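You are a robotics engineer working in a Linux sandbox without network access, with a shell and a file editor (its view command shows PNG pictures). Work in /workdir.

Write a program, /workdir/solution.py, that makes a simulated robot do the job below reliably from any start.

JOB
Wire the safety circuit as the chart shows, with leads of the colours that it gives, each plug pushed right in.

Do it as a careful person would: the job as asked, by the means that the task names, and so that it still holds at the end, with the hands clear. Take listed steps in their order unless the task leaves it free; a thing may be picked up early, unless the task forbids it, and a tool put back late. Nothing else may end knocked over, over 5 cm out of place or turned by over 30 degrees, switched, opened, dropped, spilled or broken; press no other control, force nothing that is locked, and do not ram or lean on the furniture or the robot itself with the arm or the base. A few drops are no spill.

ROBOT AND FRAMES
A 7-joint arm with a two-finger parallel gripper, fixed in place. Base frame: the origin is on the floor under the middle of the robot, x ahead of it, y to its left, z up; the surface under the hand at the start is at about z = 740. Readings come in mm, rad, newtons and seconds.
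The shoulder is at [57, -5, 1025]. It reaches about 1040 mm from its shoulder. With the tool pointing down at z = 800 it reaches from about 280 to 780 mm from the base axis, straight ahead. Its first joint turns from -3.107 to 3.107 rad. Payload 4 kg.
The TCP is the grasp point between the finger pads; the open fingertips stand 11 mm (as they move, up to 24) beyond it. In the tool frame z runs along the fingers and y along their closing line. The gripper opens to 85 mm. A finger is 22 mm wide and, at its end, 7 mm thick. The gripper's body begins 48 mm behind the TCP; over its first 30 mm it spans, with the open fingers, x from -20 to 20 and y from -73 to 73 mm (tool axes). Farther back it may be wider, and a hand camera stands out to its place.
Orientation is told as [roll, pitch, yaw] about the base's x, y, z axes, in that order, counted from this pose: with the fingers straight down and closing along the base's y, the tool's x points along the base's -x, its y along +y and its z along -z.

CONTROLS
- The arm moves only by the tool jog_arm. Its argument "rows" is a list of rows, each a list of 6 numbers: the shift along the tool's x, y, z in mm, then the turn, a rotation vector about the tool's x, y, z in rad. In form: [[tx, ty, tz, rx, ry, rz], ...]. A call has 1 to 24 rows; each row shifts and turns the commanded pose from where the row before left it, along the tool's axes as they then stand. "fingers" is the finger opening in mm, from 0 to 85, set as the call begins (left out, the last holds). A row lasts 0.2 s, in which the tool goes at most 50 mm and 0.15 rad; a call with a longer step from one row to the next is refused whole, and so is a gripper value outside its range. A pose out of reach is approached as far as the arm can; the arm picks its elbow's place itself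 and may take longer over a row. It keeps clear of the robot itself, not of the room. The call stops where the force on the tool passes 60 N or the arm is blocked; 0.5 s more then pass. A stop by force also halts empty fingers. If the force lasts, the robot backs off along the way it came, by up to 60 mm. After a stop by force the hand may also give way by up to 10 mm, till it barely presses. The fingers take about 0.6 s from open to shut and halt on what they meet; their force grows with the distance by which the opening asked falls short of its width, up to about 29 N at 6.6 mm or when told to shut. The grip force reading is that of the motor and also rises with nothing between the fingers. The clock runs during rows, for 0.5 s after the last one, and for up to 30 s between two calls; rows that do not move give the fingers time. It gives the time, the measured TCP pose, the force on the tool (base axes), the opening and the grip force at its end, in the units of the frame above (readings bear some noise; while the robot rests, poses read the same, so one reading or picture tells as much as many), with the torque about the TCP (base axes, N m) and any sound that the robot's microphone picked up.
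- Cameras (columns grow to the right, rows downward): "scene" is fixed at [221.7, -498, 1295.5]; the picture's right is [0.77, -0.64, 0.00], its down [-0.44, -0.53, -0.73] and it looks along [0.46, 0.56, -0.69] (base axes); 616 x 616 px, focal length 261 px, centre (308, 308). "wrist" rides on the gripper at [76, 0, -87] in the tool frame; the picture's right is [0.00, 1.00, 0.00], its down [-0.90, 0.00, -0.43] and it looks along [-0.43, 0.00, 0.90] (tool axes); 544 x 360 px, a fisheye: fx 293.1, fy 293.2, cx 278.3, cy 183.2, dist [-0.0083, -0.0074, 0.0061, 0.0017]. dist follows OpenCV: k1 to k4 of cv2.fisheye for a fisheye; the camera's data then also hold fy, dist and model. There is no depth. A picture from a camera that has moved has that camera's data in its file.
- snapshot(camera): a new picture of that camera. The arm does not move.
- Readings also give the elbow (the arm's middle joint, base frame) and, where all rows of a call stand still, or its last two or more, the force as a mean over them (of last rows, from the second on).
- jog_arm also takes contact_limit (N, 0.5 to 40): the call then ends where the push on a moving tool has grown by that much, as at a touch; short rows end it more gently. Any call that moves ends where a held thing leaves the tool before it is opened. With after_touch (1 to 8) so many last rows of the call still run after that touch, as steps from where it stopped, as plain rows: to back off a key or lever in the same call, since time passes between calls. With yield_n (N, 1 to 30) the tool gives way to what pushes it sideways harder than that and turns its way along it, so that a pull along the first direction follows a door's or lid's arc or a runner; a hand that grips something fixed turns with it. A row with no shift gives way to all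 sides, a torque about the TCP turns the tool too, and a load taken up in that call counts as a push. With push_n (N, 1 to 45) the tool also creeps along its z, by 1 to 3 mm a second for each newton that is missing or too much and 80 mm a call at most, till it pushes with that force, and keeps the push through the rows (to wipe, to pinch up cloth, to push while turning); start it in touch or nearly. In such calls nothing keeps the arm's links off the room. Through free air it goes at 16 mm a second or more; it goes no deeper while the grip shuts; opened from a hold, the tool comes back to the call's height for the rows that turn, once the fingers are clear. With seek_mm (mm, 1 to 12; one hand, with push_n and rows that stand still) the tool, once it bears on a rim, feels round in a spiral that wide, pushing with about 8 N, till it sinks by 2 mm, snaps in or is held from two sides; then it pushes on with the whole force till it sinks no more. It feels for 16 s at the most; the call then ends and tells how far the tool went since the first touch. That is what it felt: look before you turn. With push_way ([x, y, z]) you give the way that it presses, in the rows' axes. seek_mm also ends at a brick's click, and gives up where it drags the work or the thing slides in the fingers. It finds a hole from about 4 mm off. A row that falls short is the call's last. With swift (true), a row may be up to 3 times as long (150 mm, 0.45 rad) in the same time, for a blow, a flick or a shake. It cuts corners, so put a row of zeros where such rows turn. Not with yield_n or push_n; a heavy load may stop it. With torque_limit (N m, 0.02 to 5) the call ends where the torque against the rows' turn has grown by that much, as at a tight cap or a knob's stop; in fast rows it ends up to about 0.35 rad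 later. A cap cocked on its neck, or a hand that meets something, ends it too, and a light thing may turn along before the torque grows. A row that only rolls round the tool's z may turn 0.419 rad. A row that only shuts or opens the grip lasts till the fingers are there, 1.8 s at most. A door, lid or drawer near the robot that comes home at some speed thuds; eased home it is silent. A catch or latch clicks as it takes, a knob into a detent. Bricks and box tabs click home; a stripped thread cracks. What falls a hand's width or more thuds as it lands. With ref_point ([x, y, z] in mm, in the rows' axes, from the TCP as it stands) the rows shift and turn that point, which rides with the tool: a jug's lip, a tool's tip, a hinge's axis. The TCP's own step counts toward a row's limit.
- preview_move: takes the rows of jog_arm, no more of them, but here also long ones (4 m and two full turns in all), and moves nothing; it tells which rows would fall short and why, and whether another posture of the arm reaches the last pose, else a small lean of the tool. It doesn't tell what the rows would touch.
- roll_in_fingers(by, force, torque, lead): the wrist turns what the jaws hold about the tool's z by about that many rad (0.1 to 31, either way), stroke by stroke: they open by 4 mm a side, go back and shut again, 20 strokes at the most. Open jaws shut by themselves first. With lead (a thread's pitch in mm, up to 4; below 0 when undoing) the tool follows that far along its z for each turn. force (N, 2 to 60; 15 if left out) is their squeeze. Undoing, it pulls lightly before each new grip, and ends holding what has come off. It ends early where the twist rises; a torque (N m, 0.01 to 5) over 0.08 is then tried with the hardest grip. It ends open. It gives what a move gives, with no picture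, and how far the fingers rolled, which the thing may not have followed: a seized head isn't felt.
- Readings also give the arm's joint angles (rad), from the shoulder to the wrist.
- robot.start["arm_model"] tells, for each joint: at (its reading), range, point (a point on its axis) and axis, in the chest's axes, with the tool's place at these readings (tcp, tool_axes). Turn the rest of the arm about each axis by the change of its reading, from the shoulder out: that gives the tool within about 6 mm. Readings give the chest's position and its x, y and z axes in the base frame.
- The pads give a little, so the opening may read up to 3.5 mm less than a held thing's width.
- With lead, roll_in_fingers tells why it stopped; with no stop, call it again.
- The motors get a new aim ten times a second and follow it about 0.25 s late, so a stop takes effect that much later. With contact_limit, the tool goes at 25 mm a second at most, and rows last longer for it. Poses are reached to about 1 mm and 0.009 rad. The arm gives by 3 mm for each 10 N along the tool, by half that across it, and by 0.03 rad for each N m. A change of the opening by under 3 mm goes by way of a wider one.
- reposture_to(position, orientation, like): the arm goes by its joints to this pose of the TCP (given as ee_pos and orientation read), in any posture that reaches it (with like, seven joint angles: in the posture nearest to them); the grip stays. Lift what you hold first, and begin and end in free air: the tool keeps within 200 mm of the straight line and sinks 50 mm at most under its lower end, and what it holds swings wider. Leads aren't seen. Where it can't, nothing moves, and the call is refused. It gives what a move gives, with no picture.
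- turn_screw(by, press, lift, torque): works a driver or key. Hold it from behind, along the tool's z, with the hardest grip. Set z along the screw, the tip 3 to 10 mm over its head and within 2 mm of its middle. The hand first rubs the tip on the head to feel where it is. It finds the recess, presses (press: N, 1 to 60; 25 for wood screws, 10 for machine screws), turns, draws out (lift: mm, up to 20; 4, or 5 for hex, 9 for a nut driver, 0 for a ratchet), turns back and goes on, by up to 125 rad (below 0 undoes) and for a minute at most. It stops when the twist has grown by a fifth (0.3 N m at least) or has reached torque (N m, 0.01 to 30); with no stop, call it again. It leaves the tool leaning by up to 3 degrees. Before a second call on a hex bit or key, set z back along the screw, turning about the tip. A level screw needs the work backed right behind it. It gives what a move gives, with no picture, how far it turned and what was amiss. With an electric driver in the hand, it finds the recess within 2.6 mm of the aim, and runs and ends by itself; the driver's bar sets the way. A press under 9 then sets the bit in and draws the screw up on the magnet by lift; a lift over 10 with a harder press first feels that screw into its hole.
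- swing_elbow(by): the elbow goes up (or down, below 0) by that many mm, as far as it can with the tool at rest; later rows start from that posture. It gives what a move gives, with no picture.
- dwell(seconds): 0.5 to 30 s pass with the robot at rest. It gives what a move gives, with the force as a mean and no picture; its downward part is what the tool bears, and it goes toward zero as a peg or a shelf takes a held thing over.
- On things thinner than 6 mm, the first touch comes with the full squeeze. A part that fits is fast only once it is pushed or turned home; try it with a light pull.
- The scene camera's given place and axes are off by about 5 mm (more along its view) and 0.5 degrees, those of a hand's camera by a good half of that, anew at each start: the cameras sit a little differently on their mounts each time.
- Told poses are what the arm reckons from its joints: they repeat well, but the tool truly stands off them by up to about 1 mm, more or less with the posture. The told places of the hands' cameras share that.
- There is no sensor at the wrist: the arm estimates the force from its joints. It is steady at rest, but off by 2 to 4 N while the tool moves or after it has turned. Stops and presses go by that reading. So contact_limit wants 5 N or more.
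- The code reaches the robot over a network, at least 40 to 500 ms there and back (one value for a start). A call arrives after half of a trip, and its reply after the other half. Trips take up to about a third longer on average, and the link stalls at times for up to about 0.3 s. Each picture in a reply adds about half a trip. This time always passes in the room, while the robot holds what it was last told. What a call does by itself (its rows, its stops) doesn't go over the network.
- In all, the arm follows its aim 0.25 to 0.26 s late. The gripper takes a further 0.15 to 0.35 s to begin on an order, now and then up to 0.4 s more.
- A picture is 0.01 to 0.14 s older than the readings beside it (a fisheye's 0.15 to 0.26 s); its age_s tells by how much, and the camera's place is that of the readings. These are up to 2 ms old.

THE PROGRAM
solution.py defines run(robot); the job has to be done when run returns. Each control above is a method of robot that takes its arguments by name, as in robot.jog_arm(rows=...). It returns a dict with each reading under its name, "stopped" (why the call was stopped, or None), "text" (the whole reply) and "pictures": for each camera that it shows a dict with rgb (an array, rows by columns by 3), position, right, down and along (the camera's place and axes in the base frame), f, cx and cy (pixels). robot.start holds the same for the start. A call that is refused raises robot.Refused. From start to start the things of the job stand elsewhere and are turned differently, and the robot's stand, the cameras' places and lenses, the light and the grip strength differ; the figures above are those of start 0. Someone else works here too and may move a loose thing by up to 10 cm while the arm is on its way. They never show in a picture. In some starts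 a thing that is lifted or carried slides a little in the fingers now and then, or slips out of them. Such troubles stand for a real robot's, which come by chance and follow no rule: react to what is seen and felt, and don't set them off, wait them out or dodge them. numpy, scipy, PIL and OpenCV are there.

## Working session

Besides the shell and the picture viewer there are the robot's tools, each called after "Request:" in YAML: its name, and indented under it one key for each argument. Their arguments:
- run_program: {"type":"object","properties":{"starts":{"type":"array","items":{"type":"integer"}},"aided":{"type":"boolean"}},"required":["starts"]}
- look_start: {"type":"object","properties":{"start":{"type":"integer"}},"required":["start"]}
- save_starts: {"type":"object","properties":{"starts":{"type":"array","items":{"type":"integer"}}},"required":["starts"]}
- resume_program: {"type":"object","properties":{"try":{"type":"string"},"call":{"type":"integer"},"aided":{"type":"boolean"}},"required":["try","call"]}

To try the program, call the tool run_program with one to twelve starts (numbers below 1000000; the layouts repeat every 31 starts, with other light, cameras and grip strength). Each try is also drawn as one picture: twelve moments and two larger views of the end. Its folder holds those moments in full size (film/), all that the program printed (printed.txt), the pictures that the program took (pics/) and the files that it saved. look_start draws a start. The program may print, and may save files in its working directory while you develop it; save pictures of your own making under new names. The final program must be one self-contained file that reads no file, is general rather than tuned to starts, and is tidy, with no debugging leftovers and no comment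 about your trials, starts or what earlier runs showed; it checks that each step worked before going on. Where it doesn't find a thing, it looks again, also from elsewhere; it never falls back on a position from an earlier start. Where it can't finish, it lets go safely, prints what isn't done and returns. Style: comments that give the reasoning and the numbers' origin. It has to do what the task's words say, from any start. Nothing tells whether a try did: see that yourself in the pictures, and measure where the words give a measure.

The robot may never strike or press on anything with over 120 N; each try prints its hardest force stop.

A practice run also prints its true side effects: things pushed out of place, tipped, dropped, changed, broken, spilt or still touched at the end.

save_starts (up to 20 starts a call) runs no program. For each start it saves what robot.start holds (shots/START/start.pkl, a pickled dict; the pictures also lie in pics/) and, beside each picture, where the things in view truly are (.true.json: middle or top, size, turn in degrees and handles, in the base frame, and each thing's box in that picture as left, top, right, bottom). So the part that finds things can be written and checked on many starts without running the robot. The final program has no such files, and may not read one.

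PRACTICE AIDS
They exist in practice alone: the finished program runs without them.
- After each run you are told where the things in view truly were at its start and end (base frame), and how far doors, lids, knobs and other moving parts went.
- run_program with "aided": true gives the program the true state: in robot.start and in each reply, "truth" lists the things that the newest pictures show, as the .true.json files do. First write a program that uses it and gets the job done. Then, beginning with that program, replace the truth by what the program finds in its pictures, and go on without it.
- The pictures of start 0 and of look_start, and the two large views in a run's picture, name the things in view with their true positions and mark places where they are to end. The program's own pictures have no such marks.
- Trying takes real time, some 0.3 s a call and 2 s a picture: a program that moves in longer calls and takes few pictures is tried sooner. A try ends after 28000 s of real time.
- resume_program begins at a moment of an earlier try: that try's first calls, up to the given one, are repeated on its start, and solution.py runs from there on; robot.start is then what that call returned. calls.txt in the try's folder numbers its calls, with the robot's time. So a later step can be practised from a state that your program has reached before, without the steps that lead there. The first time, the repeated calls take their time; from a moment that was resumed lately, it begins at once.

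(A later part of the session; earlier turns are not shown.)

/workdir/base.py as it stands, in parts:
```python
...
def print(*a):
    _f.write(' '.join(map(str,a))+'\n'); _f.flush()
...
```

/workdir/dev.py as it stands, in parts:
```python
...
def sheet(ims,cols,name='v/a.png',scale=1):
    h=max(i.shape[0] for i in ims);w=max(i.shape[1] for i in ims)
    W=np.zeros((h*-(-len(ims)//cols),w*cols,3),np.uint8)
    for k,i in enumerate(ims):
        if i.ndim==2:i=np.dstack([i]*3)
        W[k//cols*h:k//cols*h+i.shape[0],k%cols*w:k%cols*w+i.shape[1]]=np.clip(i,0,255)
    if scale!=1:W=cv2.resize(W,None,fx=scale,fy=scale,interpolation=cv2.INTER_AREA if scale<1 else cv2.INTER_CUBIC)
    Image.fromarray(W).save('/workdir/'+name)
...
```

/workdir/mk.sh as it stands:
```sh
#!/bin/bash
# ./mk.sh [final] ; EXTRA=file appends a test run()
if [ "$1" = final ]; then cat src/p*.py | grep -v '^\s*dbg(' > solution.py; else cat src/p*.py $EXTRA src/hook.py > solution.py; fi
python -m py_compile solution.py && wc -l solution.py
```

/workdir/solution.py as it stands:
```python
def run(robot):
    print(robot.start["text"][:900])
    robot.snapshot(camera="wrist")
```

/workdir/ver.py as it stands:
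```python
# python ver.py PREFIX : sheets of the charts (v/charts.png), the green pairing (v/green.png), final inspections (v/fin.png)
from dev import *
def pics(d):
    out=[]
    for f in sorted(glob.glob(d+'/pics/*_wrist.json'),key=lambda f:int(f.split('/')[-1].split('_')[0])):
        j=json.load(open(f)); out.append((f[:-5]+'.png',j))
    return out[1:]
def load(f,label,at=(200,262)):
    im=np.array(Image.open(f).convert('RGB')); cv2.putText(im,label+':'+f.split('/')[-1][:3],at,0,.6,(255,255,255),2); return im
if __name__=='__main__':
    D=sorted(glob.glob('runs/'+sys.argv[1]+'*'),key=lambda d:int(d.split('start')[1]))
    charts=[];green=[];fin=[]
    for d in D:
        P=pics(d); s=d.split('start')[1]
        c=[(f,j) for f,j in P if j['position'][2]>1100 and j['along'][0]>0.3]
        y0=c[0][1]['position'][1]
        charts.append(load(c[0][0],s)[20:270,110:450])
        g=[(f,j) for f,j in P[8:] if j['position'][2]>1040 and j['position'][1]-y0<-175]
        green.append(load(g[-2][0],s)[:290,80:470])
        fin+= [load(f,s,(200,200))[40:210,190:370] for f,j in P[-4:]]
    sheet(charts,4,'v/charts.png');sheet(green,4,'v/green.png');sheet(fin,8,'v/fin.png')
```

Request:
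resume_program:
  try: "035_start734"
  call: 336

```text
start 734: the program ran to its end; ended at 727 s after 1 calls; force stops 0; side effects: none; picture: runs/036_start734/film.png
truly, at the start (base frame, mm): red lead middle [316.0, 295.0, 745.0]; red plug middle [429.0, 300.0, 746.0], turned -98.0 degrees; red plug middle [426.0, 257.0, 746.0], turned -102.0 degrees; red lead middle [403.0, 336.0, 746.0]; red plug middle [515.0, 341.0, 746.0], turned -95.0 degrees; red plug middle [512.0, 301.0, 746.0], turned -95.0 degrees; yellow lead middle [403.0, 254.0, 743.0]; yellow plug middle [514.0, 228.0, 746.0], turned -114.0 degrees; yellow plug middle [498.0, 192.0, 746.0], turned -113.0 degrees; yellow lead middle [435.0, 172.0, 743.0]; yellow plug middle [540.0, 127.0, 746.0], turned -124.0 degrees; yellow plug middle [518.0, 94.0, 746.0], turned -124.0 degrees; blue lead middle [410.0, -43.0, 743.0]; blue plug middle [516.0, 0.0, 746.0], turned -78.0 degrees; blue plug middle [524.0, -39.0, 746.0], turned -78.0 degrees; blue lead middle [425.0, -120.0, 743.0]
truly, at the end (base frame, mm): red lead middle [431.0, 167.0, 752.0]; red plug middle [580.0, 101.0, 774.0], turned -90.0 degrees; red lead middle [377.0, 355.0, 745.0]; yellow lead middle [472.0, 193.0, 758.0]; yellow plug middle [580.0, 252.0, 774.0], turned -90.0 degrees; yellow plug middle [580.0, 135.0, 774.0], turned -90.0 degrees; yellow lead middle [256.0, 51.0, 745.0]; yellow plug middle [362.0, 22.0, 746.0], turned -107.0 degrees; yellow plug middle [362.0, 86.0, 746.0], turned -69.0 degrees; blue lead middle [410.0, -43.0, 743.0]; blue plug middle [516.0, 0.0, 746.0], turned -78.0 degrees; blue plug middle [525.0, -40.0, 746.0], turned -79.0 degrees; blue lead middle [425.0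, -120.0, 743.0]; blue plug middle [538.0, -96.0, 746.0], turned -88.0 degrees; blue plug middle [539.0, -136.0, 746.0], turned -88.0 degrees; green lead middle [398.0, -227.0, 743.0]
time: 726.2
ee_pos: [572.7, -26.8, 822.3]
orientation: [0.003, 0.074, 2.037]
ft_force: [-0.6, 0.8, 0.9]
mean force: [-0.16, 0.74, 1.4]
moment: [-0.16, -0.24, 0.07]
finger_gap: 0.0
gripper_force: 33.0
joint angles: [0.152, 0.714, 0.269, 1.62, -0.152, 0.798, -0.949]
elbow: [334.1, 35.9, 1341.8]
joints allow a turn about the tool's z of: [2.793, -4.887]
chest position: [0.0, 0.1, 1024.8]
chest axes: [[1.0, 0.0, 0.0], [0.0, 1.0, 0.0], [0.0, 0.0, 1.0]]
```

```bash
cd /workdir && cp v/solution_035.py solution.py && ls runs/035_start734/film; python - <<'E'
from ver import *
d='runs/035_start734'
P=[(f,j) for f,j in pics(d) if 369<=int(f.split('/')[-1][:3])<=410]
for f,j in P: print(f[-14:],np.round(j['position']),np.round(j['along'],2))
sheet([load(f,'',(100,280))[:290,100:440] for f,j in P],5,'v/a.png')
E
```

```text
00_0s.png
01_53s.png
02_81s.png
03_132s.png
04_191s.png
05_268s.png
06_340s.png
07_477s.png
08_665s.png
09_880s.png
10_987s.png
11_1135s.png
/369_wrist.png [ 482.  -40. 1090.] [-0.19 -0.   -0.98]
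/371_wrist.png [531. -60. 931.] [-0.08  0.29 -0.95]
/373_wrist.png [ 338. -114.  932.] [-0.08  0.29 -0.95]
/375_wrist.png [419. -87. 931.] [-0.08  0.29 -0.95]
/388_wrist.png [ 483.  -40. 1089.] [-0.2  -0.   -0.98]
/390_wrist.png [ 538. -101.  931.] [-0.03  0.28 -0.96]
/392_wrist.png [ 329. -130.  931.] [-0.04  0.28 -0.96]
/394_wrist.png [ 423. -116.  931.] [-0.03  0.27 -0.96]
/403_wrist.png [ 604. -116.  887.] [-0.35 -0.   -0.94]
```

View /workdir/v/a.png

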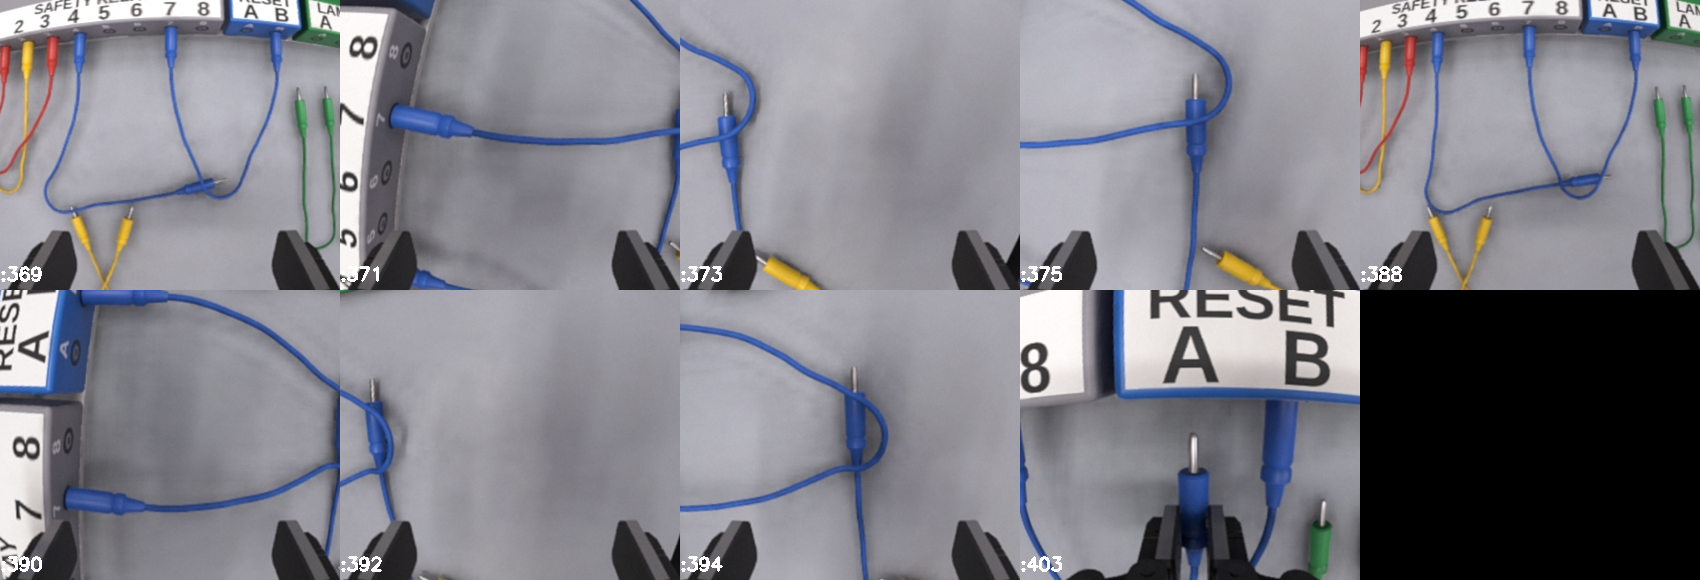

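```bash
cd /workdir && python - <<'E'
import glob,re,numpy as np
rows=[]
for f in sorted(glob.glob('runs/0[123]*/log.txt')):
    if int(f[5:8])<19: continue
    L=[l for l in open(f) if '  . jog' in l]
    for i,l in enumerate(L):
        m=re.search(r' F \[([^\]]*)\]',l); F=np.array(eval(m.group(1)))
        if abs(F[2])>16 or abs(F[1])>16 or np.linalg.norm(F)>30: rows.append((np.linalg.norm(F),f[5:-8],L[i-1].strip(),l.strip()))
rows.sort(reverse=True); print(len(rows))
for r in rows[:8]:
    print(round(r[0]),r[1]); 
    for l in r[2:]: print('   ',re.sub(r'\] \[[^\]]*\] F','] F',l)[:125])
E
```

```text
0
```

```bash
cd /workdir && ./mk.sh
```

```text
1770 solution.py
```

Request:
run_program:
  starts: [734,765,796]

```text
start 734: the program ran to its end; ended at 1488 s after 664 calls; force stops 0; side effects: none; picture: runs/037_start734/film.png
truly, at the start (base frame, mm): red lead middle [316.0, 295.0, 745.0]; red plug middle [429.0, 300.0, 746.0], turned -98.0 degrees; red plug middle [426.0, 257.0, 746.0], turned -102.0 degrees; red lead middle [403.0, 336.0, 746.0]; red plug middle [515.0, 341.0, 746.0], turned -95.0 degrees; red plug middle [512.0, 301.0, 746.0], turned -95.0 degrees; yellow lead middle [403.0, 254.0, 743.0]; yellow plug middle [514.0, 228.0, 746.0], turned -114.0 degrees; yellow plug middle [498.0, 192.0, 746.0], turned -113.0 degrees; yellow lead middle [435.0, 172.0, 743.0]; yellow plug middle [540.0, 127.0, 746.0], turned -124.0 degrees; yellow plug middle [518.0, 94.0, 746.0], turned -124.0 degrees; blue lead middle [410.0, -43.0, 743.0]; blue plug middle [516.0, 0.0, 746.0], turned -78.0 degrees; blue plug middle [524.0, -39.0, 746.0], turned -78.0 degrees; blue lead middle [425.0, -120.0, 743.0]
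truly, at the end (base frame, mm): red lead middle [487.0, 215.0, 767.0]; red plug middle [580.0, 305.0, 774.0], turned -90.0 degrees; red plug middle [580.0, 101.0, 774.0], turned -91.0 degrees; red lead middle [521.0, 244.0, 765.0]; red plug middle [580.0, 169.0, 774.0], turned -90.0 degrees; red plug middle [580.0, 339.0, 774.0], turned 91.0 degrees; yellow lead middle [480.0, 212.0, 762.0]; yellow plug middle [580.0, 252.0, 774.0], turned -90.0 degrees; yellow plug middle [580.0, 135.0, 774.0], turned -90.0 degrees; yellow lead middle [478.0, 125.0, 770.0]; yellow plug middle [580.0, 218.0, 774.0], turned -90.0 degrees; yellow plug middle [580.0, 33.0, 774.0], turned -90.0 degrees; blue lead middle [478.0, -24.0, 763.0]; blue plug middle [580.0, 67.0, 774.0], turned -90.0 degrees; blue plug middle [580.0, -118.0, 774.0], turned -90.0 degrees; blue lead middle [472.0, -93.0, 757.0]
With a red lead, a finger came down on something.
With a red lead, neither the plug nor its cable can be gripped.
With a red lead, a finger came down on something.
With a red lead, the plug snagged on the way.
All wires are made, and each plug was seen to be right in.

start 765: the program ran to its end; ended at 874 s after 487 calls; force stops 0; side effects: none; picture: runs/037_start765/film.png
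truly, at the start (base frame, mm): red lead middle [316.0, 295.0, 745.0]; red plug middle [429.0, 300.0, 746.0], turned -98.0 degrees; red plug middle [426.0, 257.0, 746.0], turned -102.0 degrees; red lead middle [403.0, 336.0, 746.0]; red plug middle [515.0, 341.0, 746.0], turned -95.0 degrees; red plug middle [512.0, 301.0, 746.0], turned -95.0 degrees; yellow lead middle [403.0, 254.0, 743.0]; yellow plug middle [514.0, 228.0, 746.0], turned -114.0 degrees; yellow plug middle [498.0, 192.0, 746.0], turned -113.0 degrees; yellow lead middle [435.0, 172.0, 743.0]; yellow plug middle [540.0, 127.0, 746.0], turned -124.0 degrees; yellow plug middle [518.0, 94.0, 746.0], turned -124.0 degrees; blue lead middle [410.0, -43.0, 743.0]; blue plug middle [516.0, 0.0, 746.0], turned -78.0 degrees; blue plug middle [524.0, -39.0, 746.0], turned -78.0 degrees; blue lead middle [425.0, -120.0, 743.0]
truly, at the end (base frame, mm): red lead middle [483.0, 203.0, 762.0]; red plug middle [580.0, 305.0, 774.0], turned -90.0 degrees; red plug middle [580.0, 101.0, 774.0], turned -91.0 degrees; red lead middle [504.0, 258.0, 777.0]; red plug middle [580.0, 169.0, 774.0], turned 90.0 degrees; red plug middle [580.0, 339.0, 774.0], turned -90.0 degrees; yellow lead middle [472.0, 192.0, 757.0]; yellow plug middle [580.0, 252.0, 774.0], turned -90.0 degrees; yellow plug middle [580.0, 135.0, 774.0], turned -90.0 degrees; yellow lead middle [479.0, 125.0, 763.0]; yellow plug middle [580.0, 218.0, 774.0], turned -90.0 degrees; yellow plug middle [580.0, 33.0, 774.0], turned -90.0 degrees; blue lead middle [478.0, -24.0, 764.0]; blue plug middle [580.0, 67.0, 774.0], turned -90.0 degrees; blue plug middle [580.0, -118.0, 774.0], turned -91.0 degrees; blue lead middle [472.0, -93.0, 757.0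]
With a red lead, the fingers did not shut on what they went for.
All wires are made, and each plug was seen to be right in.

start 796: the program ran to its end; ended at 1180 s after 592 calls; force stops 0; side effects: none; picture: runs/037_start796/film.png
truly, at the start (base frame, mm): red lead middle [316.0, 295.0, 745.0]; red plug middle [429.0, 300.0, 746.0], turned -98.0 degrees; red plug middle [426.0, 257.0, 746.0], turned -102.0 degrees; red lead middle [403.0, 336.0, 746.0]; red plug middle [515.0, 341.0, 746.0], turned -95.0 degrees; red plug middle [512.0, 301.0, 746.0], turned -95.0 degrees; yellow lead middle [403.0, 254.0, 743.0]; yellow plug middle [514.0, 228.0, 746.0], turned -114.0 degrees; yellow plug middle [498.0, 192.0, 746.0], turned -113.0 degrees; yellow lead middle [435.0, 172.0, 743.0]; yellow plug middle [540.0, 127.0, 746.0], turned -124.0 degrees; yellow plug middle [518.0, 94.0, 746.0], turned -124.0 degrees; blue lead middle [410.0, -43.0, 743.0]; blue plug middle [516.0, 0.0, 746.0], turned -78.0 degrees; blue plug middle [524.0, -39.0, 746.0], turned -78.0 degrees; blue lead middle [425.0, -120.0, 743.0]
truly, at the end (base frame, mm): red lead middle [482.0, 203.0, 762.0]; red plug middle [580.0, 305.0, 774.0], turned -90.0 degrees; red plug middle [580.0, 101.0, 774.0], turned -91.0 degrees; red lead middle [477.0, 257.0, 761.0]; red plug middle [580.0, 339.0, 774.0], turned -90.0 degrees; red plug middle [580.0, 169.0, 774.0], turned -90.0 degrees; yellow lead middle [472.0, 194.0, 757.0]; yellow plug middle [580.0, 252.0, 774.0], turned -90.0 degrees; yellow plug middle [580.0, 135.0, 774.0], turned -90.0 degrees; yellow lead middle [479.0, 128.0, 765.0]; yellow plug middle [580.0, 218.0, 774.0], turned -90.0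 degrees; yellow plug middle [580.0, 33.0, 774.0], turned -90.0 degrees; blue lead middle [479.0, -25.0, 757.0]; blue plug middle [580.0, 67.0, 774.0], turned -90.0 degrees; blue plug middle [580.0, -118.0, 774.0], turned -90.0 degrees; blue lead middle [557.0, -68.0, 785.0]
With a blue lead, a finger came down on something.
With a blue lead, the plug slipped on the way.
With a green lead, the pin did not find the socket.
All wires are made, and each plug was seen to be right in.
```

```bash
cd /workdir && cp v/solution_035.py solution.py && md5sum solution.py && python ver.py 035
```

```text
765d0e1967adb72b65cf7e8e297a196d  solution.py
```

View /workdir/v/green.png

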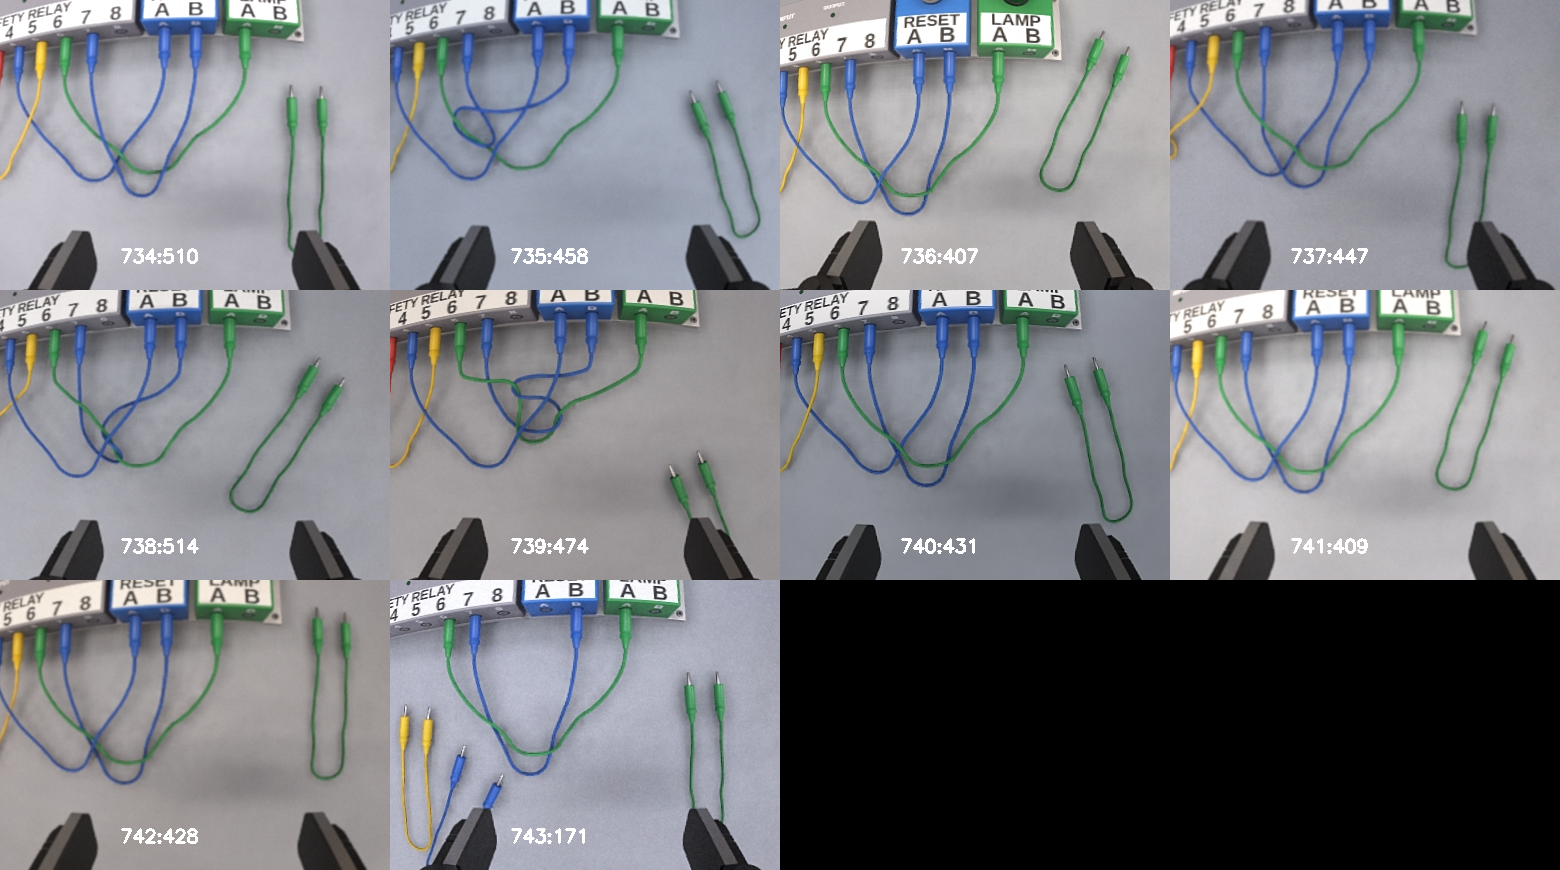

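View /workdir/v/fin.png

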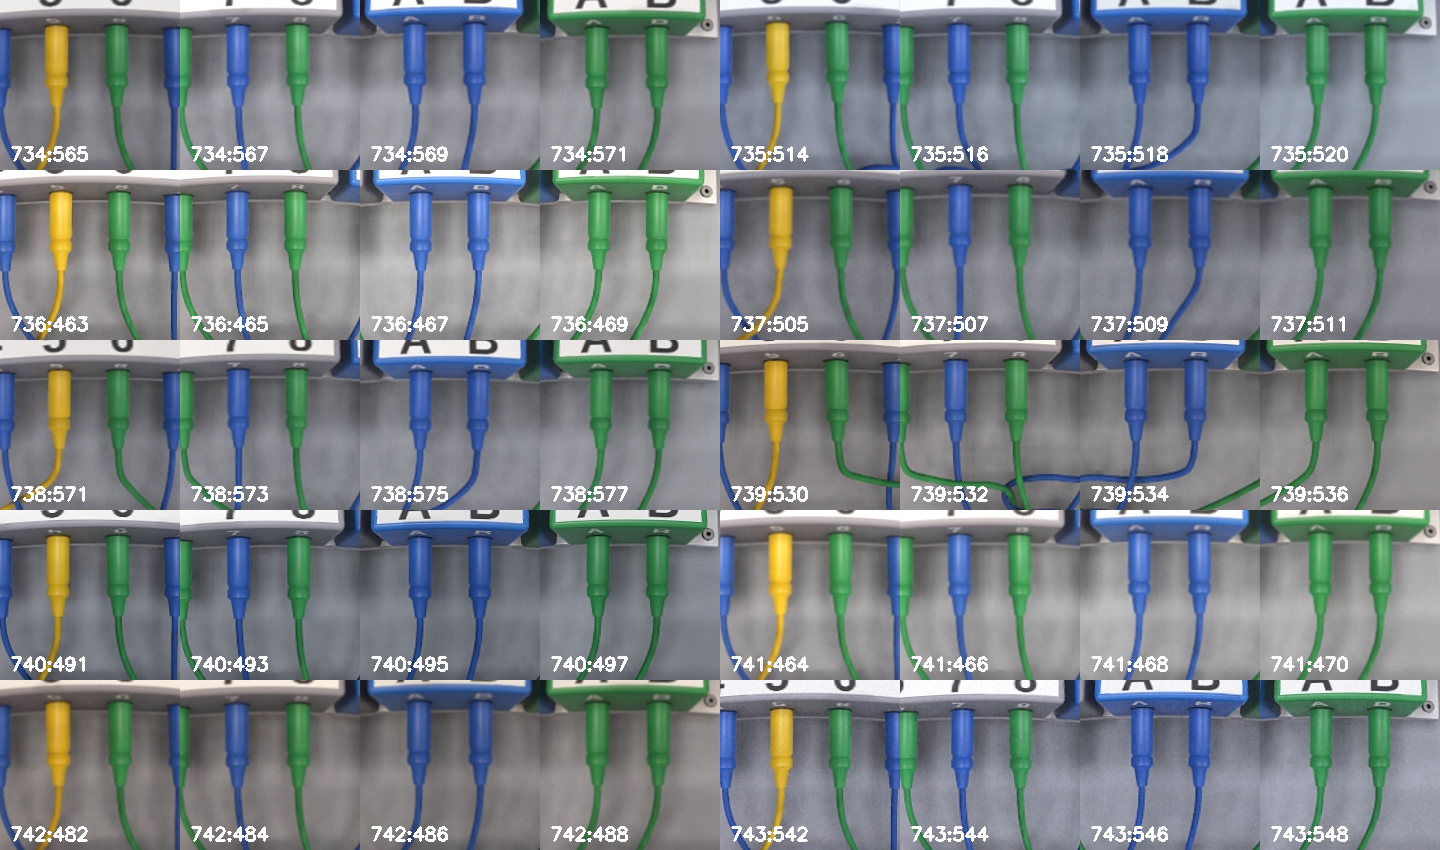

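```bash
cd /workdir && md5sum solution.py v/solution_035.py && wc -l solution.py && grep -n "dbg\|open(" solution.py | head
```

```text
765d0e1967adb72b65cf7e8e297a196d  solution.py
765d0e1967adb72b65cf7e8e297a196d  v/solution_035.py
1721 solution.py
```

Request:
run_program:
  starts: [682,683,684,685,686,687,688,689,690,691,692]

```text
start 682: the program ran to its end; ended at 832 s after 462 calls; force stops 0; side effects: none; picture: runs/038_start682/film.png
truly, at the start (base frame, mm): red lead middle [413.0, 405.0, 743.0]; red plug middle [517.0, 358.0, 746.0], turned -124.0 degrees; red plug middle [494.0, 325.0, 746.0], turned -124.0 degrees; red lead middle [400.0, 234.0, 743.0]; red plug middle [509.0, 270.0, 746.0], turned -82.0 degrees; red plug middle [514.0, 230.0, 746.0], turned -82.0 degrees; yellow lead middle [438.0, 176.0, 743.0]; yellow plug middle [552.0, 188.0, 746.0], turned -94.0 degrees; yellow plug middle [549.0, 148.0, 746.0], turned -94.0 degrees; yellow lead middle [433.0, 34.0, 743.0]; yellow plug middle [539.0, 76.0, 746.0], turned -79.0 degrees; yellow plug middle [547.0, 37.0, 746.0], turned -79.0 degrees; blue lead middle [469.0, -90.0, 743.0]; blue plug middle [582.0, -68.0, 746.0], turned -89.0 degrees; blue plug middle [583.0, -108.0, 746.0], turned -89.0 degrees; blue lead middle [468.0, -166.0, 743.0]
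truly, at the end (base frame, mm): red lead middle [527.0, 203.0, 760.0]; red plug middle [630.0, 289.0, 774.0], turned -90.0 degrees; red plug middle [630.0, 119.0, 774.0], turned -90.0 degrees; red lead middle [533.0, 153.0, 762.0]; red plug middle [630.0, 255.0, 774.0], turned -90.0 degrees; red plug middle [630.0, 51.0, 774.0], turned -90.0 degrees; yellow lead middle [522.0, 144.0, 757.0]; yellow plug middle [630.0, 202.0, 774.0], turned -90.0 degrees; yellow plug middle [630.0, 85.0, 774.0], turned -90.0 degrees; yellow lead middle [529.0, 78.0, 761.0]; yellow plug middle [630.0, 168.0, 774.0], turned -90.0 degrees; yellow plug middle [630.0, -17.0, 774.0], turned -90.0 degrees; blue lead middle [529.0, -74.0, 760.0]; blue plug middle [630.0, 17.0, 774.0], turned -90.0 degrees; blue plug middle [631.0, -168.0, 774.0], turned -90.0 degrees; blue lead middle [528.0, -147.0, 769.0]
With a yellow lead, the plug slipped on the way.
All wires are made, and each plug was seen to be right in.

start 683: the program ran to its end; ended at 771 s after 437 calls; force stops 0; side effects: none; picture: runs/038_start683/film.png
truly, at the start (base frame, mm): red lead middle [370.0, 339.0, 743.0]; red plug middle [462.0, 407.0, 746.0], turned -64.0 degrees; red plug middle [479.0, 371.0, 746.0], turned -64.0 degrees; red lead middle [450.0, 340.0, 746.0]; red plug middle [566.0, 335.0, 746.0], turned -116.0 degrees; red plug middle [549.0, 299.0, 746.0], turned -116.0 degrees; yellow lead middle [450.0, 178.0, 743.0]; yellow plug middle [555.0, 224.0, 746.0], turned -77.0 degrees; yellow plug middle [564.0, 185.0, 746.0], turned -77.0 degrees; yellow lead middle [452.0, 117.0, 743.0]; yellow plug middle [564.0, 141.0, 746.0], turned -88.0 degrees; yellow plug middle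 [565.0, 101.0, 746.0], turned -88.0 degrees; blue lead middle [452.0, 20.0, 746.0]; blue plug middle [563.0, 47.0, 746.0], turned -83.0 degrees; blue plug middle [564.0, 28.0, 746.0], turned -82.0 degrees; blue lead middle [486.0, -25.0, 748.0]
truly, at the end (base frame, mm): red lead middle [528.0, 253.0, 759.0]; red plug middle [630.0, 339.0, 774.0], turned -90.0 degrees; red plug middle [630.0, 169.0, 774.0], turned -90.0 degrees; red lead middle [535.0, 198.0, 763.0]; red plug middle [630.0, 305.0, 774.0], turned -90.0 degrees; red plug middle [630.0, 101.0, 774.0], turned -90.0 degrees; yellow lead middle [522.0, 193.0, 757.0]; yellow plug middle [630.0, 252.0, 774.0], turned -90.0 degrees; yellow plug middle [630.0, 135.0, 774.0], turned -90.0 degrees; yellow lead middle [529.0, 127.0, 762.0]; yellow plug middle [630.0, 218.0, 774.0], turned -90.0 degrees; yellow plug middle [630.0, 33.0, 774.0], turned -90.0 degrees; blue lead middle [529.0, -30.0, 758.0]; blue plug middle [630.0, 67.0, 774.0], turned -89.0 degrees; blue plug middle [630.0, -118.0, 774.0], turned -90.0 degrees; blue lead middle [541.0, -89.0, 759.0]
All wires are made, and each plug was seen to be right in.

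start 684: the program ran to its end; ended at 753 s after 433 calls; force stops 0; side effects: none; picture: runs/038_start684/film.png
truly, at the start (base frame, mm): red lead middle [353.0, 510.0, 743.0]; red plug middle [466.0, 490.0, 746.0], turned -110.0 degrees; red plug middle [452.0, 452.0, 746.0], turned -110.0 degrees; red lead middle [410.0, 391.0, 743.0]; red plug middle [524.0, 384.0, 746.0], turned -104.0 degrees; red plug middle [515.0, 345.0, 746.0], turned -104.0 degrees; yellow lead middle [429.0, 230.0, 743.0]; yellow plug middle [536.0, 271.0, 746.0], turned -79.0 degrees; yellow plug middle [544.0, 232.0, 746.0], turned -79.0 degrees; yellow lead middle [411.0, 80.0, 743.0]; yellow plug middle [519.0, 117.0, 746.0], turned -82.0 degrees; yellow plug middle [525.0, 77.0, 746.0], turned -82.0 degrees; blue lead middle [416.0, 0.0, 743.0]; blue plug middle [525.0, 37.0, 746.0], turned -81.0 degrees; blue plug middle [531.0, -2.0, 746.0], turned -81.0 degrees; blue lead middle [414.0, -63.0, 743.0]
truly, at the end (base frame, mm): red lead middle [477.0, 302.0, 761.0]; red plug middle [580.0, 389.0, 774.0], turned -90.0 degrees; red plug middle [580.0, 219.0, 774.0], turned -90.0 degrees; red lead middle [483.0, 252.0, 763.0]; red plug middle [580.0, 355.0, 774.0], turned -90.0 degrees; red plug middle [580.0, 151.0, 774.0], turned -90.0 degrees; yellow lead middle [472.0, 243.0, 758.0]; yellow plug middle [580.0, 302.0, 774.0], turned -90.0 degrees; yellow plug middle [580.0, 185.0, 774.0], turned -90.0 degrees; yellow lead middle [479.0, 177.0, 762.0]; yellow plug middle [580.0, 268.0, 774.0], turned -90.0 degrees; yellow plug middle [580.0, 83.0, 774.0], turned -90.0 degrees; blue lead middle [478.0, 25.0, 763.0]; blue plug middle [580.0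, 117.0, 774.0], turned -90.0 degrees; blue plug middle [580.0, -68.0, 774.0], turned -90.0 degrees; blue lead middle [472.0, -42.0, 757.0]
All wires are made, and each plug was seen to be right in.

start 685: the program ran to its end; ended at 1101 s after 623 calls; force stops 0; side effects: none; picture: runs/038_start685/film.png
truly, at the start (base frame, mm): red lead middle [592.0, 382.0, 743.0]; red plug middle [704.0, 360.0, 746.0], turned -111.0 degrees; red plug middle [689.0, 323.0, 746.0], turned -111.0 degrees; red lead middle [390.0, 183.0, 745.0]; red plug middle [503.0, 212.0, 746.0], turned -82.0 degrees; red plug middle [500.0, 179.0, 746.0], turned -85.0 degrees; yellow lead middle [405.0, 139.0, 743.0]; yellow plug middle [519.0, 121.0, 746.0], turned -109.0 degrees; yellow plug middle [504.0, 85.0, 746.0], turned -104.0 degrees; yellow lead middle [416.0, -1.0, 743.0]; yellow plug middle [529.0, 17.0, 746.0], turned -91.0 degrees; yellow plug middle [528.0, -23.0, 746.0], turned -91.0 degrees; blue lead middle [405.0, -112.0, 743.0]; blue plug middle [511.0, -67.0, 746.0], turned -77.0 degrees; blue plug middle [520.0, -106.0, 746.0], turned -77.0 degrees; blue lead middle [387.0, -233.0, 743.0]
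truly, at the end (base frame, mm): red lead middle [527.0, 153.0, 760.0]; red plug middle [630.0, 239.0, 774.0], turned -90.0 degrees; red plug middle [630.0, 69.0, 774.0], turned -90.0 degrees; red lead middle [533.0, 103.0, 761.0]; red plug middle [630.0, 205.0, 774.0], turned -90.0 degrees; red plug middle [630.0, 1.0, 774.0], turned -90.0 degrees; yellow lead middle [522.0, 93.0, 757.0]; yellow plug middle [630.0, 152.0, 774.0], turned -90.0 degrees; yellow plug middle [630.0, 35.0, 774.0], turned -90.0 degrees; yellow lead middle [529.0, 26.0, 761.0]; yellow plug middle [630.0, 118.0, 774.0], turned -90.0 degrees; yellow plug middle [630.0, -67.0, 774.0], turned -90.0 degrees; blue lead middle [528.0, -127.0, 765.0]; blue plug middle [631.0, -33.0, 774.0], turned -90.0 degrees; blue plug middle [631.0, -218.0, 774.0], turned -90.0 degrees; blue lead middle [520.0, -192.0, 767.0]
With a yellow lead, the pin did not find the socket.
All wires are made, and each plug was seen to be right in.

start 686: the program ran to its end; ended at 832 s after 428 calls; force stops 0; side effects: none; picture: runs/038_start686/film.png
truly, at the start (base frame, mm): red lead middle [472.0, 445.0, 743.0]; red plug middle [585.0, 467.0, 746.0], turned -89.0 degrees; red plug middle [585.0, 427.0, 746.0], turned -89.0 degrees; red lead middle [331.0, 266.0, 743.0]; red plug middle [428.0, 328.0, 746.0], turned -67.0 degrees; red plug middle [443.0, 291.0, 746.0], turned -67.0 degrees; yellow lead middle [419.0, 222.0, 743.0]; yellow plug middle [531.0, 241.0, 746.0], turned -91.0 degrees; yellow plug middle [531.0, 201.0, 746.0], turned -91.0 degrees; yellow lead middle [385.0, 49.0, 743.0]; yellow plug middle [492.0, 88.0, 746.0], turned -80.0 degrees; yellow plug middle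 [499.0, 48.0, 746.0], turned -80.0 degrees; blue lead middle [395.0, -36.0, 743.0]; blue plug middle [507.0, -8.0, 746.0], turned -86.0 degrees; blue plug middle [510.0, -48.0, 746.0], turned -86.0 degrees; blue lead middle [421.0, -133.0, 743.0]
truly, at the end (base frame, mm): red lead middle [477.0, 252.0, 762.0]; red plug middle [580.0, 339.0, 774.0], turned -90.0 degrees; red plug middle [580.0, 169.0, 774.0], turned -90.0 degrees; red lead middle [483.0, 202.0, 763.0]; red plug middle [580.0, 305.0, 774.0], turned -90.0 degrees; red plug middle [580.0, 101.0, 774.0], turned -90.0 degrees; yellow lead middle [472.0, 193.0, 758.0]; yellow plug middle [580.0, 252.0, 774.0], turned -90.0 degrees; yellow plug middle [580.0, 135.0, 774.0], turned -90.0 degrees; yellow lead middle [479.0, 127.0, 762.0]; yellow plug middle [580.0, 218.0, 774.0], turned -90.0 degrees; yellow plug middle [580.0, 33.0, 774.0], turned -90.0 degrees; blue lead middle [478.0, -22.0, 763.0]; blue plug middle [580.0, 67.0, 774.0], turned -90.0 degrees; blue plug middle [580.0, -118.0, 774.0], turned -90.0 degrees; blue lead middle [472.0, -92.0, 757.0]
All wires are made, and each plug was seen to be right in.

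start 687: the program ran to its end; ended at 819 s after 469 calls; force stops 0; side effects: none; picture: runs/038_start687/film.png
truly, at the start (base frame, mm): red lead middle [459.0, 432.0, 743.0]; red plug middle [570.0, 468.0, 746.0], turned -77.0 degrees; red plug middle [569.0, 434.0, 746.0], turned -79.0 degrees; red lead middle [490.0, 366.0, 743.0]; red plug middle [604.0, 373.0, 746.0], turned -93.0 degrees; red plug middle [599.0, 334.0, 746.0], turned -97.0 degrees; yellow lead middle [524.0, 221.0, 743.0]; yellow plug middle [627.0, 271.0, 746.0], turned -74.0 degrees; yellow plug middle [638.0, 232.0, 746.0], turned -74.0 degrees; yellow lead middle [461.0, 129.0, 743.0]; yellow plug middle [575.0, 132.0, 746.0], turned -99.0 degrees; yellow plug middle [569.0, 92.0, 746.0], turned -99.0 degrees; blue lead middle [468.0, 14.0, 743.0]; blue plug middle [576.0, 52.0, 746.0], turned -80.0 degrees; blue plug middle [583.0, 13.0, 746.0], turned -80.0 degrees; blue lead middle [465.0, -54.0, 743.0]
truly, at the end (base frame, mm): red lead middle [577.0, 302.0, 762.0]; red plug middle [680.0, 389.0, 774.0], turned -90.0 degrees; red plug middle [680.0, 219.0, 774.0], turned -90.0 degrees; red lead middle [583.0, 252.0, 763.0]; red plug middle [680.0, 355.0, 774.0], turned -90.0 degrees; red plug middle [680.0, 151.0, 774.0], turned -90.0 degrees; yellow lead middle [572.0, 243.0, 758.0]; yellow plug middle [680.0, 302.0, 774.0], turned -90.0 degrees; yellow plug middle [680.0, 185.0, 774.0], turned -90.0 degrees; yellow lead middle [579.0, 178.0, 761.0]; yellow plug middle [680.0, 268.0, 774.0], turned -90.0 degrees; yellow plug middle [680.0, 83.0, 774.0], turned -90.0 degrees; blue lead middle [579.0, 24.0, 760.0]; blue plug middle [680.0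, 117.0, 774.0], turned -90.0 degrees; blue plug middle [681.0, -68.0, 774.0], turned -90.0 degrees; blue lead middle [572.0, -41.0, 755.0]
With a green lead, the hand did not get there.
All wires are made, and each plug was seen to be right in.

start 688: the program ran to its end; ended at 853 s after 448 calls; force stops 0; side effects: none; picture: runs/038_start688/film.png
truly, at the start (base frame, mm): red lead middle [437.0, 474.0, 743.0]; red plug middle [551.0, 475.0, 746.0], turned -100.0 degrees; red plug middle [544.0, 435.0, 746.0], turned -100.0 degrees; red lead middle [470.0, 365.0, 743.0]; red plug middle [584.0, 359.0, 746.0], turned -103.0 degrees; red plug middle [575.0, 320.0, 746.0], turned -103.0 degrees; yellow lead middle [457.0, 239.0, 744.0]; yellow plug middle [569.0, 275.0, 746.0], turned -80.0 degrees; yellow plug middle [568.0, 233.0, 746.0], turned -83.0 degrees; yellow lead middle [471.0, 192.0, 744.0]; yellow plug middle [580.0, 159.0, 746.0], turned -113.0 degrees; yellow plug middle [566.0, 128.0, 746.0], turned -114.0 degrees; blue lead middle [445.0, 40.0, 743.0]; blue plug middle [559.0, 37.0, 746.0], turned -101.0 degrees; blue plug middle [552.0, -2.0, 746.0], turned -101.0 degrees; blue lead middle [418.0, -73.0, 743.0]
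truly, at the end (base frame, mm): red lead middle [528.0, 303.0, 759.0]; red plug middle [630.0, 389.0, 774.0], turned -90.0 degrees; red plug middle [630.0, 219.0, 774.0], turned -90.0 degrees; red lead middle [533.0, 252.0, 764.0]; red plug middle [630.0, 355.0, 774.0], turned -90.0 degrees; red plug middle [630.0, 151.0, 774.0], turned -90.0 degrees; yellow lead middle [524.0, 237.0, 756.0]; yellow plug middle [630.0, 302.0, 774.0], turned -90.0 degrees; yellow plug middle [630.0, 185.0, 774.0], turned -90.0 degrees; yellow lead middle [551.0, 179.0, 762.0]; yellow plug middle [630.0, 83.0, 774.0], turned -90.0 degrees; yellow plug middle [630.0, 268.0, 774.0], turned 90.0 degrees; blue lead middle [529.0, 23.0, 761.0]; blue plug middle [630.0, 117.0, 774.0], turned -90.0 degrees; blue plug middle [630.0, -68.0, 774.0], turned -90.0 degrees; blue lead middle [522.0, -43.0, 757.0]
All wires are made, and each plug was seen to be right in.

start 689: the program ran to its end; ended at 823 s after 437 calls; force stops 0; side effects: none; picture: runs/038_start689/film.png
truly, at the start (base frame, mm): red lead middle [469.0, 470.0, 743.0]; red plug middle [580.0, 444.0, 746.0], turned -113.0 degrees; red plug middle [565.0, 407.0, 746.0], turned -113.0 degrees; red lead middle [439.0, 364.0, 743.0]; red plug middle [552.0, 351.0, 746.0], turned -107.0 degrees; red plug middle [540.0, 312.0, 746.0], turned -107.0 degrees; yellow lead middle [398.0, 208.0, 743.0]; yellow plug middle [510.0, 232.0, 746.0], turned -88.0 degrees; yellow plug middle [511.0, 192.0, 746.0], turned -88.0 degrees; yellow lead middle [478.0, 47.0, 743.0]; yellow plug middle [590.0, 71.0, 746.0], turned -89.0 degrees; yellow plug middle [591.0, 31.0, 746.0], turned -89.0 degrees;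 blue lead middle [428.0, -23.0, 743.0]; blue plug middle [541.0, -3.0, 746.0], turned -90.0 degrees; blue plug middle [541.0, -43.0, 746.0], turned -90.0 degrees; blue lead middle [416.0, -84.0, 743.0]
truly, at the end (base frame, mm): red lead middle [527.0, 253.0, 761.0]; red plug middle [630.0, 339.0, 774.0], turned -90.0 degrees; red plug middle [630.0, 169.0, 774.0], turned -90.0 degrees; red lead middle [533.0, 202.0, 763.0]; red plug middle [630.0, 305.0, 774.0], turned -90.0 degrees; red plug middle [630.0, 101.0, 774.0], turned -90.0 degrees; yellow lead middle [522.0, 191.0, 757.0]; yellow plug middle [630.0, 252.0, 774.0], turned -90.0 degrees; yellow plug middle [630.0, 135.0, 774.0], turned -90.0 degrees; yellow lead middle [530.0, 127.0, 759.0]; yellow plug middle [630.0, 218.0, 774.0], turned -90.0 degrees; yellow plug middle [630.0, 33.0, 774.0], turned -90.0 degrees; blue lead middle [528.0, -27.0, 763.0]; blue plug middle [630.0, 67.0, 774.0], turned -90.0 degrees; blue plug middle [630.0, -118.0, 774.0], turned -90.0 degrees; blue lead middle [522.0, -92.0, 758.0]
All wires are made, and each plug was seen to be right in.

start 690: the program ran to its end; ended at 887 s after 432 calls; force stops 0; side effects: none; picture: runs/038_start690/film.png
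truly, at the start (base frame, mm): red lead middle [404.0, 497.0, 743.0]; red plug middle [514.0, 466.0, 746.0], turned -116.0 degrees; red plug middle [496.0, 430.0, 746.0], turned -116.0 degrees; red lead middle [432.0, 352.0, 743.0]; red plug middle [544.0, 378.0, 746.0], turned -87.0 degrees; red plug middle [545.0, 338.0, 746.0], turned -87.0 degrees; yellow lead middle [420.0, 267.0, 743.0]; yellow plug middle [530.0, 300.0, 746.0], turned -84.0 degrees; yellow plug middle [534.0, 260.0, 746.0], turned -84.0 degrees; yellow lead middle [380.0, 100.0, 743.0]; yellow plug middle [486.0, 143.0, 746.0], turned -78.0 degrees; yellow plug middle [494.0, 104.0, 746.0], turned -78.0 degrees; blue lead middle [382.0, 34.0, 743.0]; blue plug middle [496.0, 38.0, 746.0], turned -98.0 degrees; blue plug middle [491.0, -2.0, 746.0], turned -98.0 degrees; blue lead middle [398.0, -37.0, 743.0]
truly, at the end (base frame, mm): red lead middle [477.0, 302.0, 762.0]; red plug middle [580.0, 389.0, 774.0], turned -90.0 degrees; red plug middle [580.0, 219.0, 774.0], turned -90.0 degrees; red lead middle [482.0, 253.0, 763.0]; red plug middle [580.0, 355.0, 774.0], turned -90.0 degrees; red plug middle [580.0, 151.0, 774.0], turned -90.0 degrees; yellow lead middle [472.0, 243.0, 758.0]; yellow plug middle [580.0, 302.0, 774.0], turned -90.0 degrees; yellow plug middle [580.0, 185.0, 774.0], turned -90.0 degrees; yellow lead middle [479.0, 177.0, 762.0]; yellow plug middle [580.0, 268.0, 774.0], turned -90.0 degrees; yellow plug middle [580.0, 83.0, 774.0], turned -90.0 degrees; blue lead middle [478.0, 23.0, 763.0]; blue plug middle [580.0, 117.0, 774.0], turned -90.0 degrees; blue plug middle [580.0, -68.0, 774.0], turned -90.0 degrees; blue lead middle [472.0, -43.0, 758.0]
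All wires are made, and each plug was seen to be right in.

start 691: the program ran to its end; ended at 1081 s after 507 calls; force stops 0; side effects: none; picture: runs/038_start691/film.png
truly, at the start (base frame, mm): red lead middle [433.0, 404.0, 743.0]; red plug middle [532.0, 460.0, 746.0], turned -71.0 degrees; red plug middle [545.0, 423.0, 746.0], turned -71.0 degrees; red lead middle [453.0, 310.0, 743.0]; red plug middle [555.0, 361.0, 746.0], turned -74.0 degrees; red plug middle [566.0, 322.0, 746.0], turned -74.0 degrees; yellow lead middle [422.0, 229.0, 744.0]; yellow plug middle [536.0, 269.0, 746.0], turned -79.0 degrees; yellow plug middle [526.0, 239.0, 747.0], turned -70.0 degrees; yellow lead middle [467.0, 180.0, 745.0]; yellow plug middle [579.0, 187.0, 746.0], turned -98.0 degrees; yellow plug middle [580.0, 149.0, 746.0], turned -97.0 degrees; blue lead middle [436.0, 8.0, 744.0]; blue plug middle [531.0, 75.0, 746.0], turned -61.0 degrees; blue plug middle [539.0, 49.0, 746.0], turned -60.0 degrees; blue lead middle [471.0, -40.0, 744.0]
truly, at the end (base frame, mm): red lead middle [527.0, 302.0, 761.0]; red plug middle [630.0, 389.0, 774.0], turned -90.0 degrees; red plug middle [630.0, 219.0, 774.0], turned -90.0 degrees; red lead middle [533.0, 252.0, 763.0]; red plug middle [630.0, 355.0, 774.0], turned -90.0 degrees; red plug middle [630.0, 151.0, 774.0], turned -90.0 degrees; yellow lead middle [523.0, 239.0, 757.0]; yellow plug middle [630.0, 302.0, 774.0], turned -90.0 degrees; yellow plug middle [630.0, 185.0, 774.0], turned -90.0 degrees; yellow lead middle [529.0, 175.0, 762.0]; yellow plug middle [630.0, 268.0, 774.0], turned -90.0 degrees; yellow plug middle [630.0, 83.0, 774.0], turned -90.0 degrees; blue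 lead middle [529.0, 20.0, 763.0]; blue plug middle [630.0, 117.0, 774.0], turned -89.0 degrees; blue plug middle [630.0, -68.0, 774.0], turned -90.0 degrees; blue lead middle [532.0, -40.0, 762.0]
With a yellow lead, a finger came down on something.
With a yellow lead, a finger came down on something.
With a blue lead, the plug cannot be pushed home the way that it is held.
All wires are made, and each plug was seen to be right in.

start 692: the program ran to its end; ended at 917 s after 469 calls; force stops 0; side effects: none; picture: runs/038_start692/film.png
truly, at the start (base frame, mm): red lead middle [538.0, 528.0, 743.0]; red plug middle [650.0, 505.0, 746.0], turned -112.0 degrees; red plug middle [635.0, 468.0, 746.0], turned -112.0 degrees; red lead middle [508.0, 335.0, 743.0]; red plug middle [619.0, 364.0, 746.0], turned -86.0 degrees; red plug middle [622.0, 324.0, 746.0], turned -86.0 degrees; yellow lead middle [469.0, 279.0, 743.0]; yellow plug middle [583.0, 283.0, 746.0], turned -98.0 degrees; yellow plug middle [578.0, 244.0, 746.0], turned -98.0 degrees; yellow lead middle [485.0, 108.0, 743.0]; yellow plug middle [595.0, 140.0, 746.0], turned -84.0 degrees; yellow plug middle [599.0, 100.0, 746.0], turned -84.0 degrees; blue lead middle [529.0, 26.0, 743.0]; blue plug middle [642.0, 45.0, 746.0], turned -91.0 degrees; blue plug middle [642.0, 5.0, 746.0], turned -91.0 degrees; blue lead middle [422.0, -17.0, 743.0]
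truly, at the end (base frame, mm): red lead middle [577.0, 302.0, 762.0]; red plug middle [680.0, 389.0, 774.0], turned -89.0 degrees; red plug middle [680.0, 219.0, 774.0], turned -90.0 degrees; red lead middle [582.0, 252.0, 763.0]; red plug middle [680.0, 355.0, 774.0], turned -89.0 degrees; red plug middle [680.0, 151.0, 774.0], turned -90.0 degrees; yellow lead middle [572.0, 243.0, 758.0]; yellow plug middle [680.0, 302.0, 774.0], turned -90.0 degrees; yellow plug middle [680.0, 185.0, 774.0], turned -90.0 degrees; yellow lead middle [579.0, 178.0, 762.0]; yellow plug middle [680.0, 268.0, 774.0], turned -90.0 degrees; yellow plug middle [680.0, 83.0, 774.0], turned -90.0 degrees; blue lead middle [579.0, 25.0, 760.0]; blue plug middle [680.0, 117.0, 774.0], turned -90.0 degrees; blue plug middle [681.0, -68.0, 774.0], turned -90.0 degrees; blue lead middle [572.0, -40.0, 760.0]
All wires are made, and each plug was seen to be right in.
```

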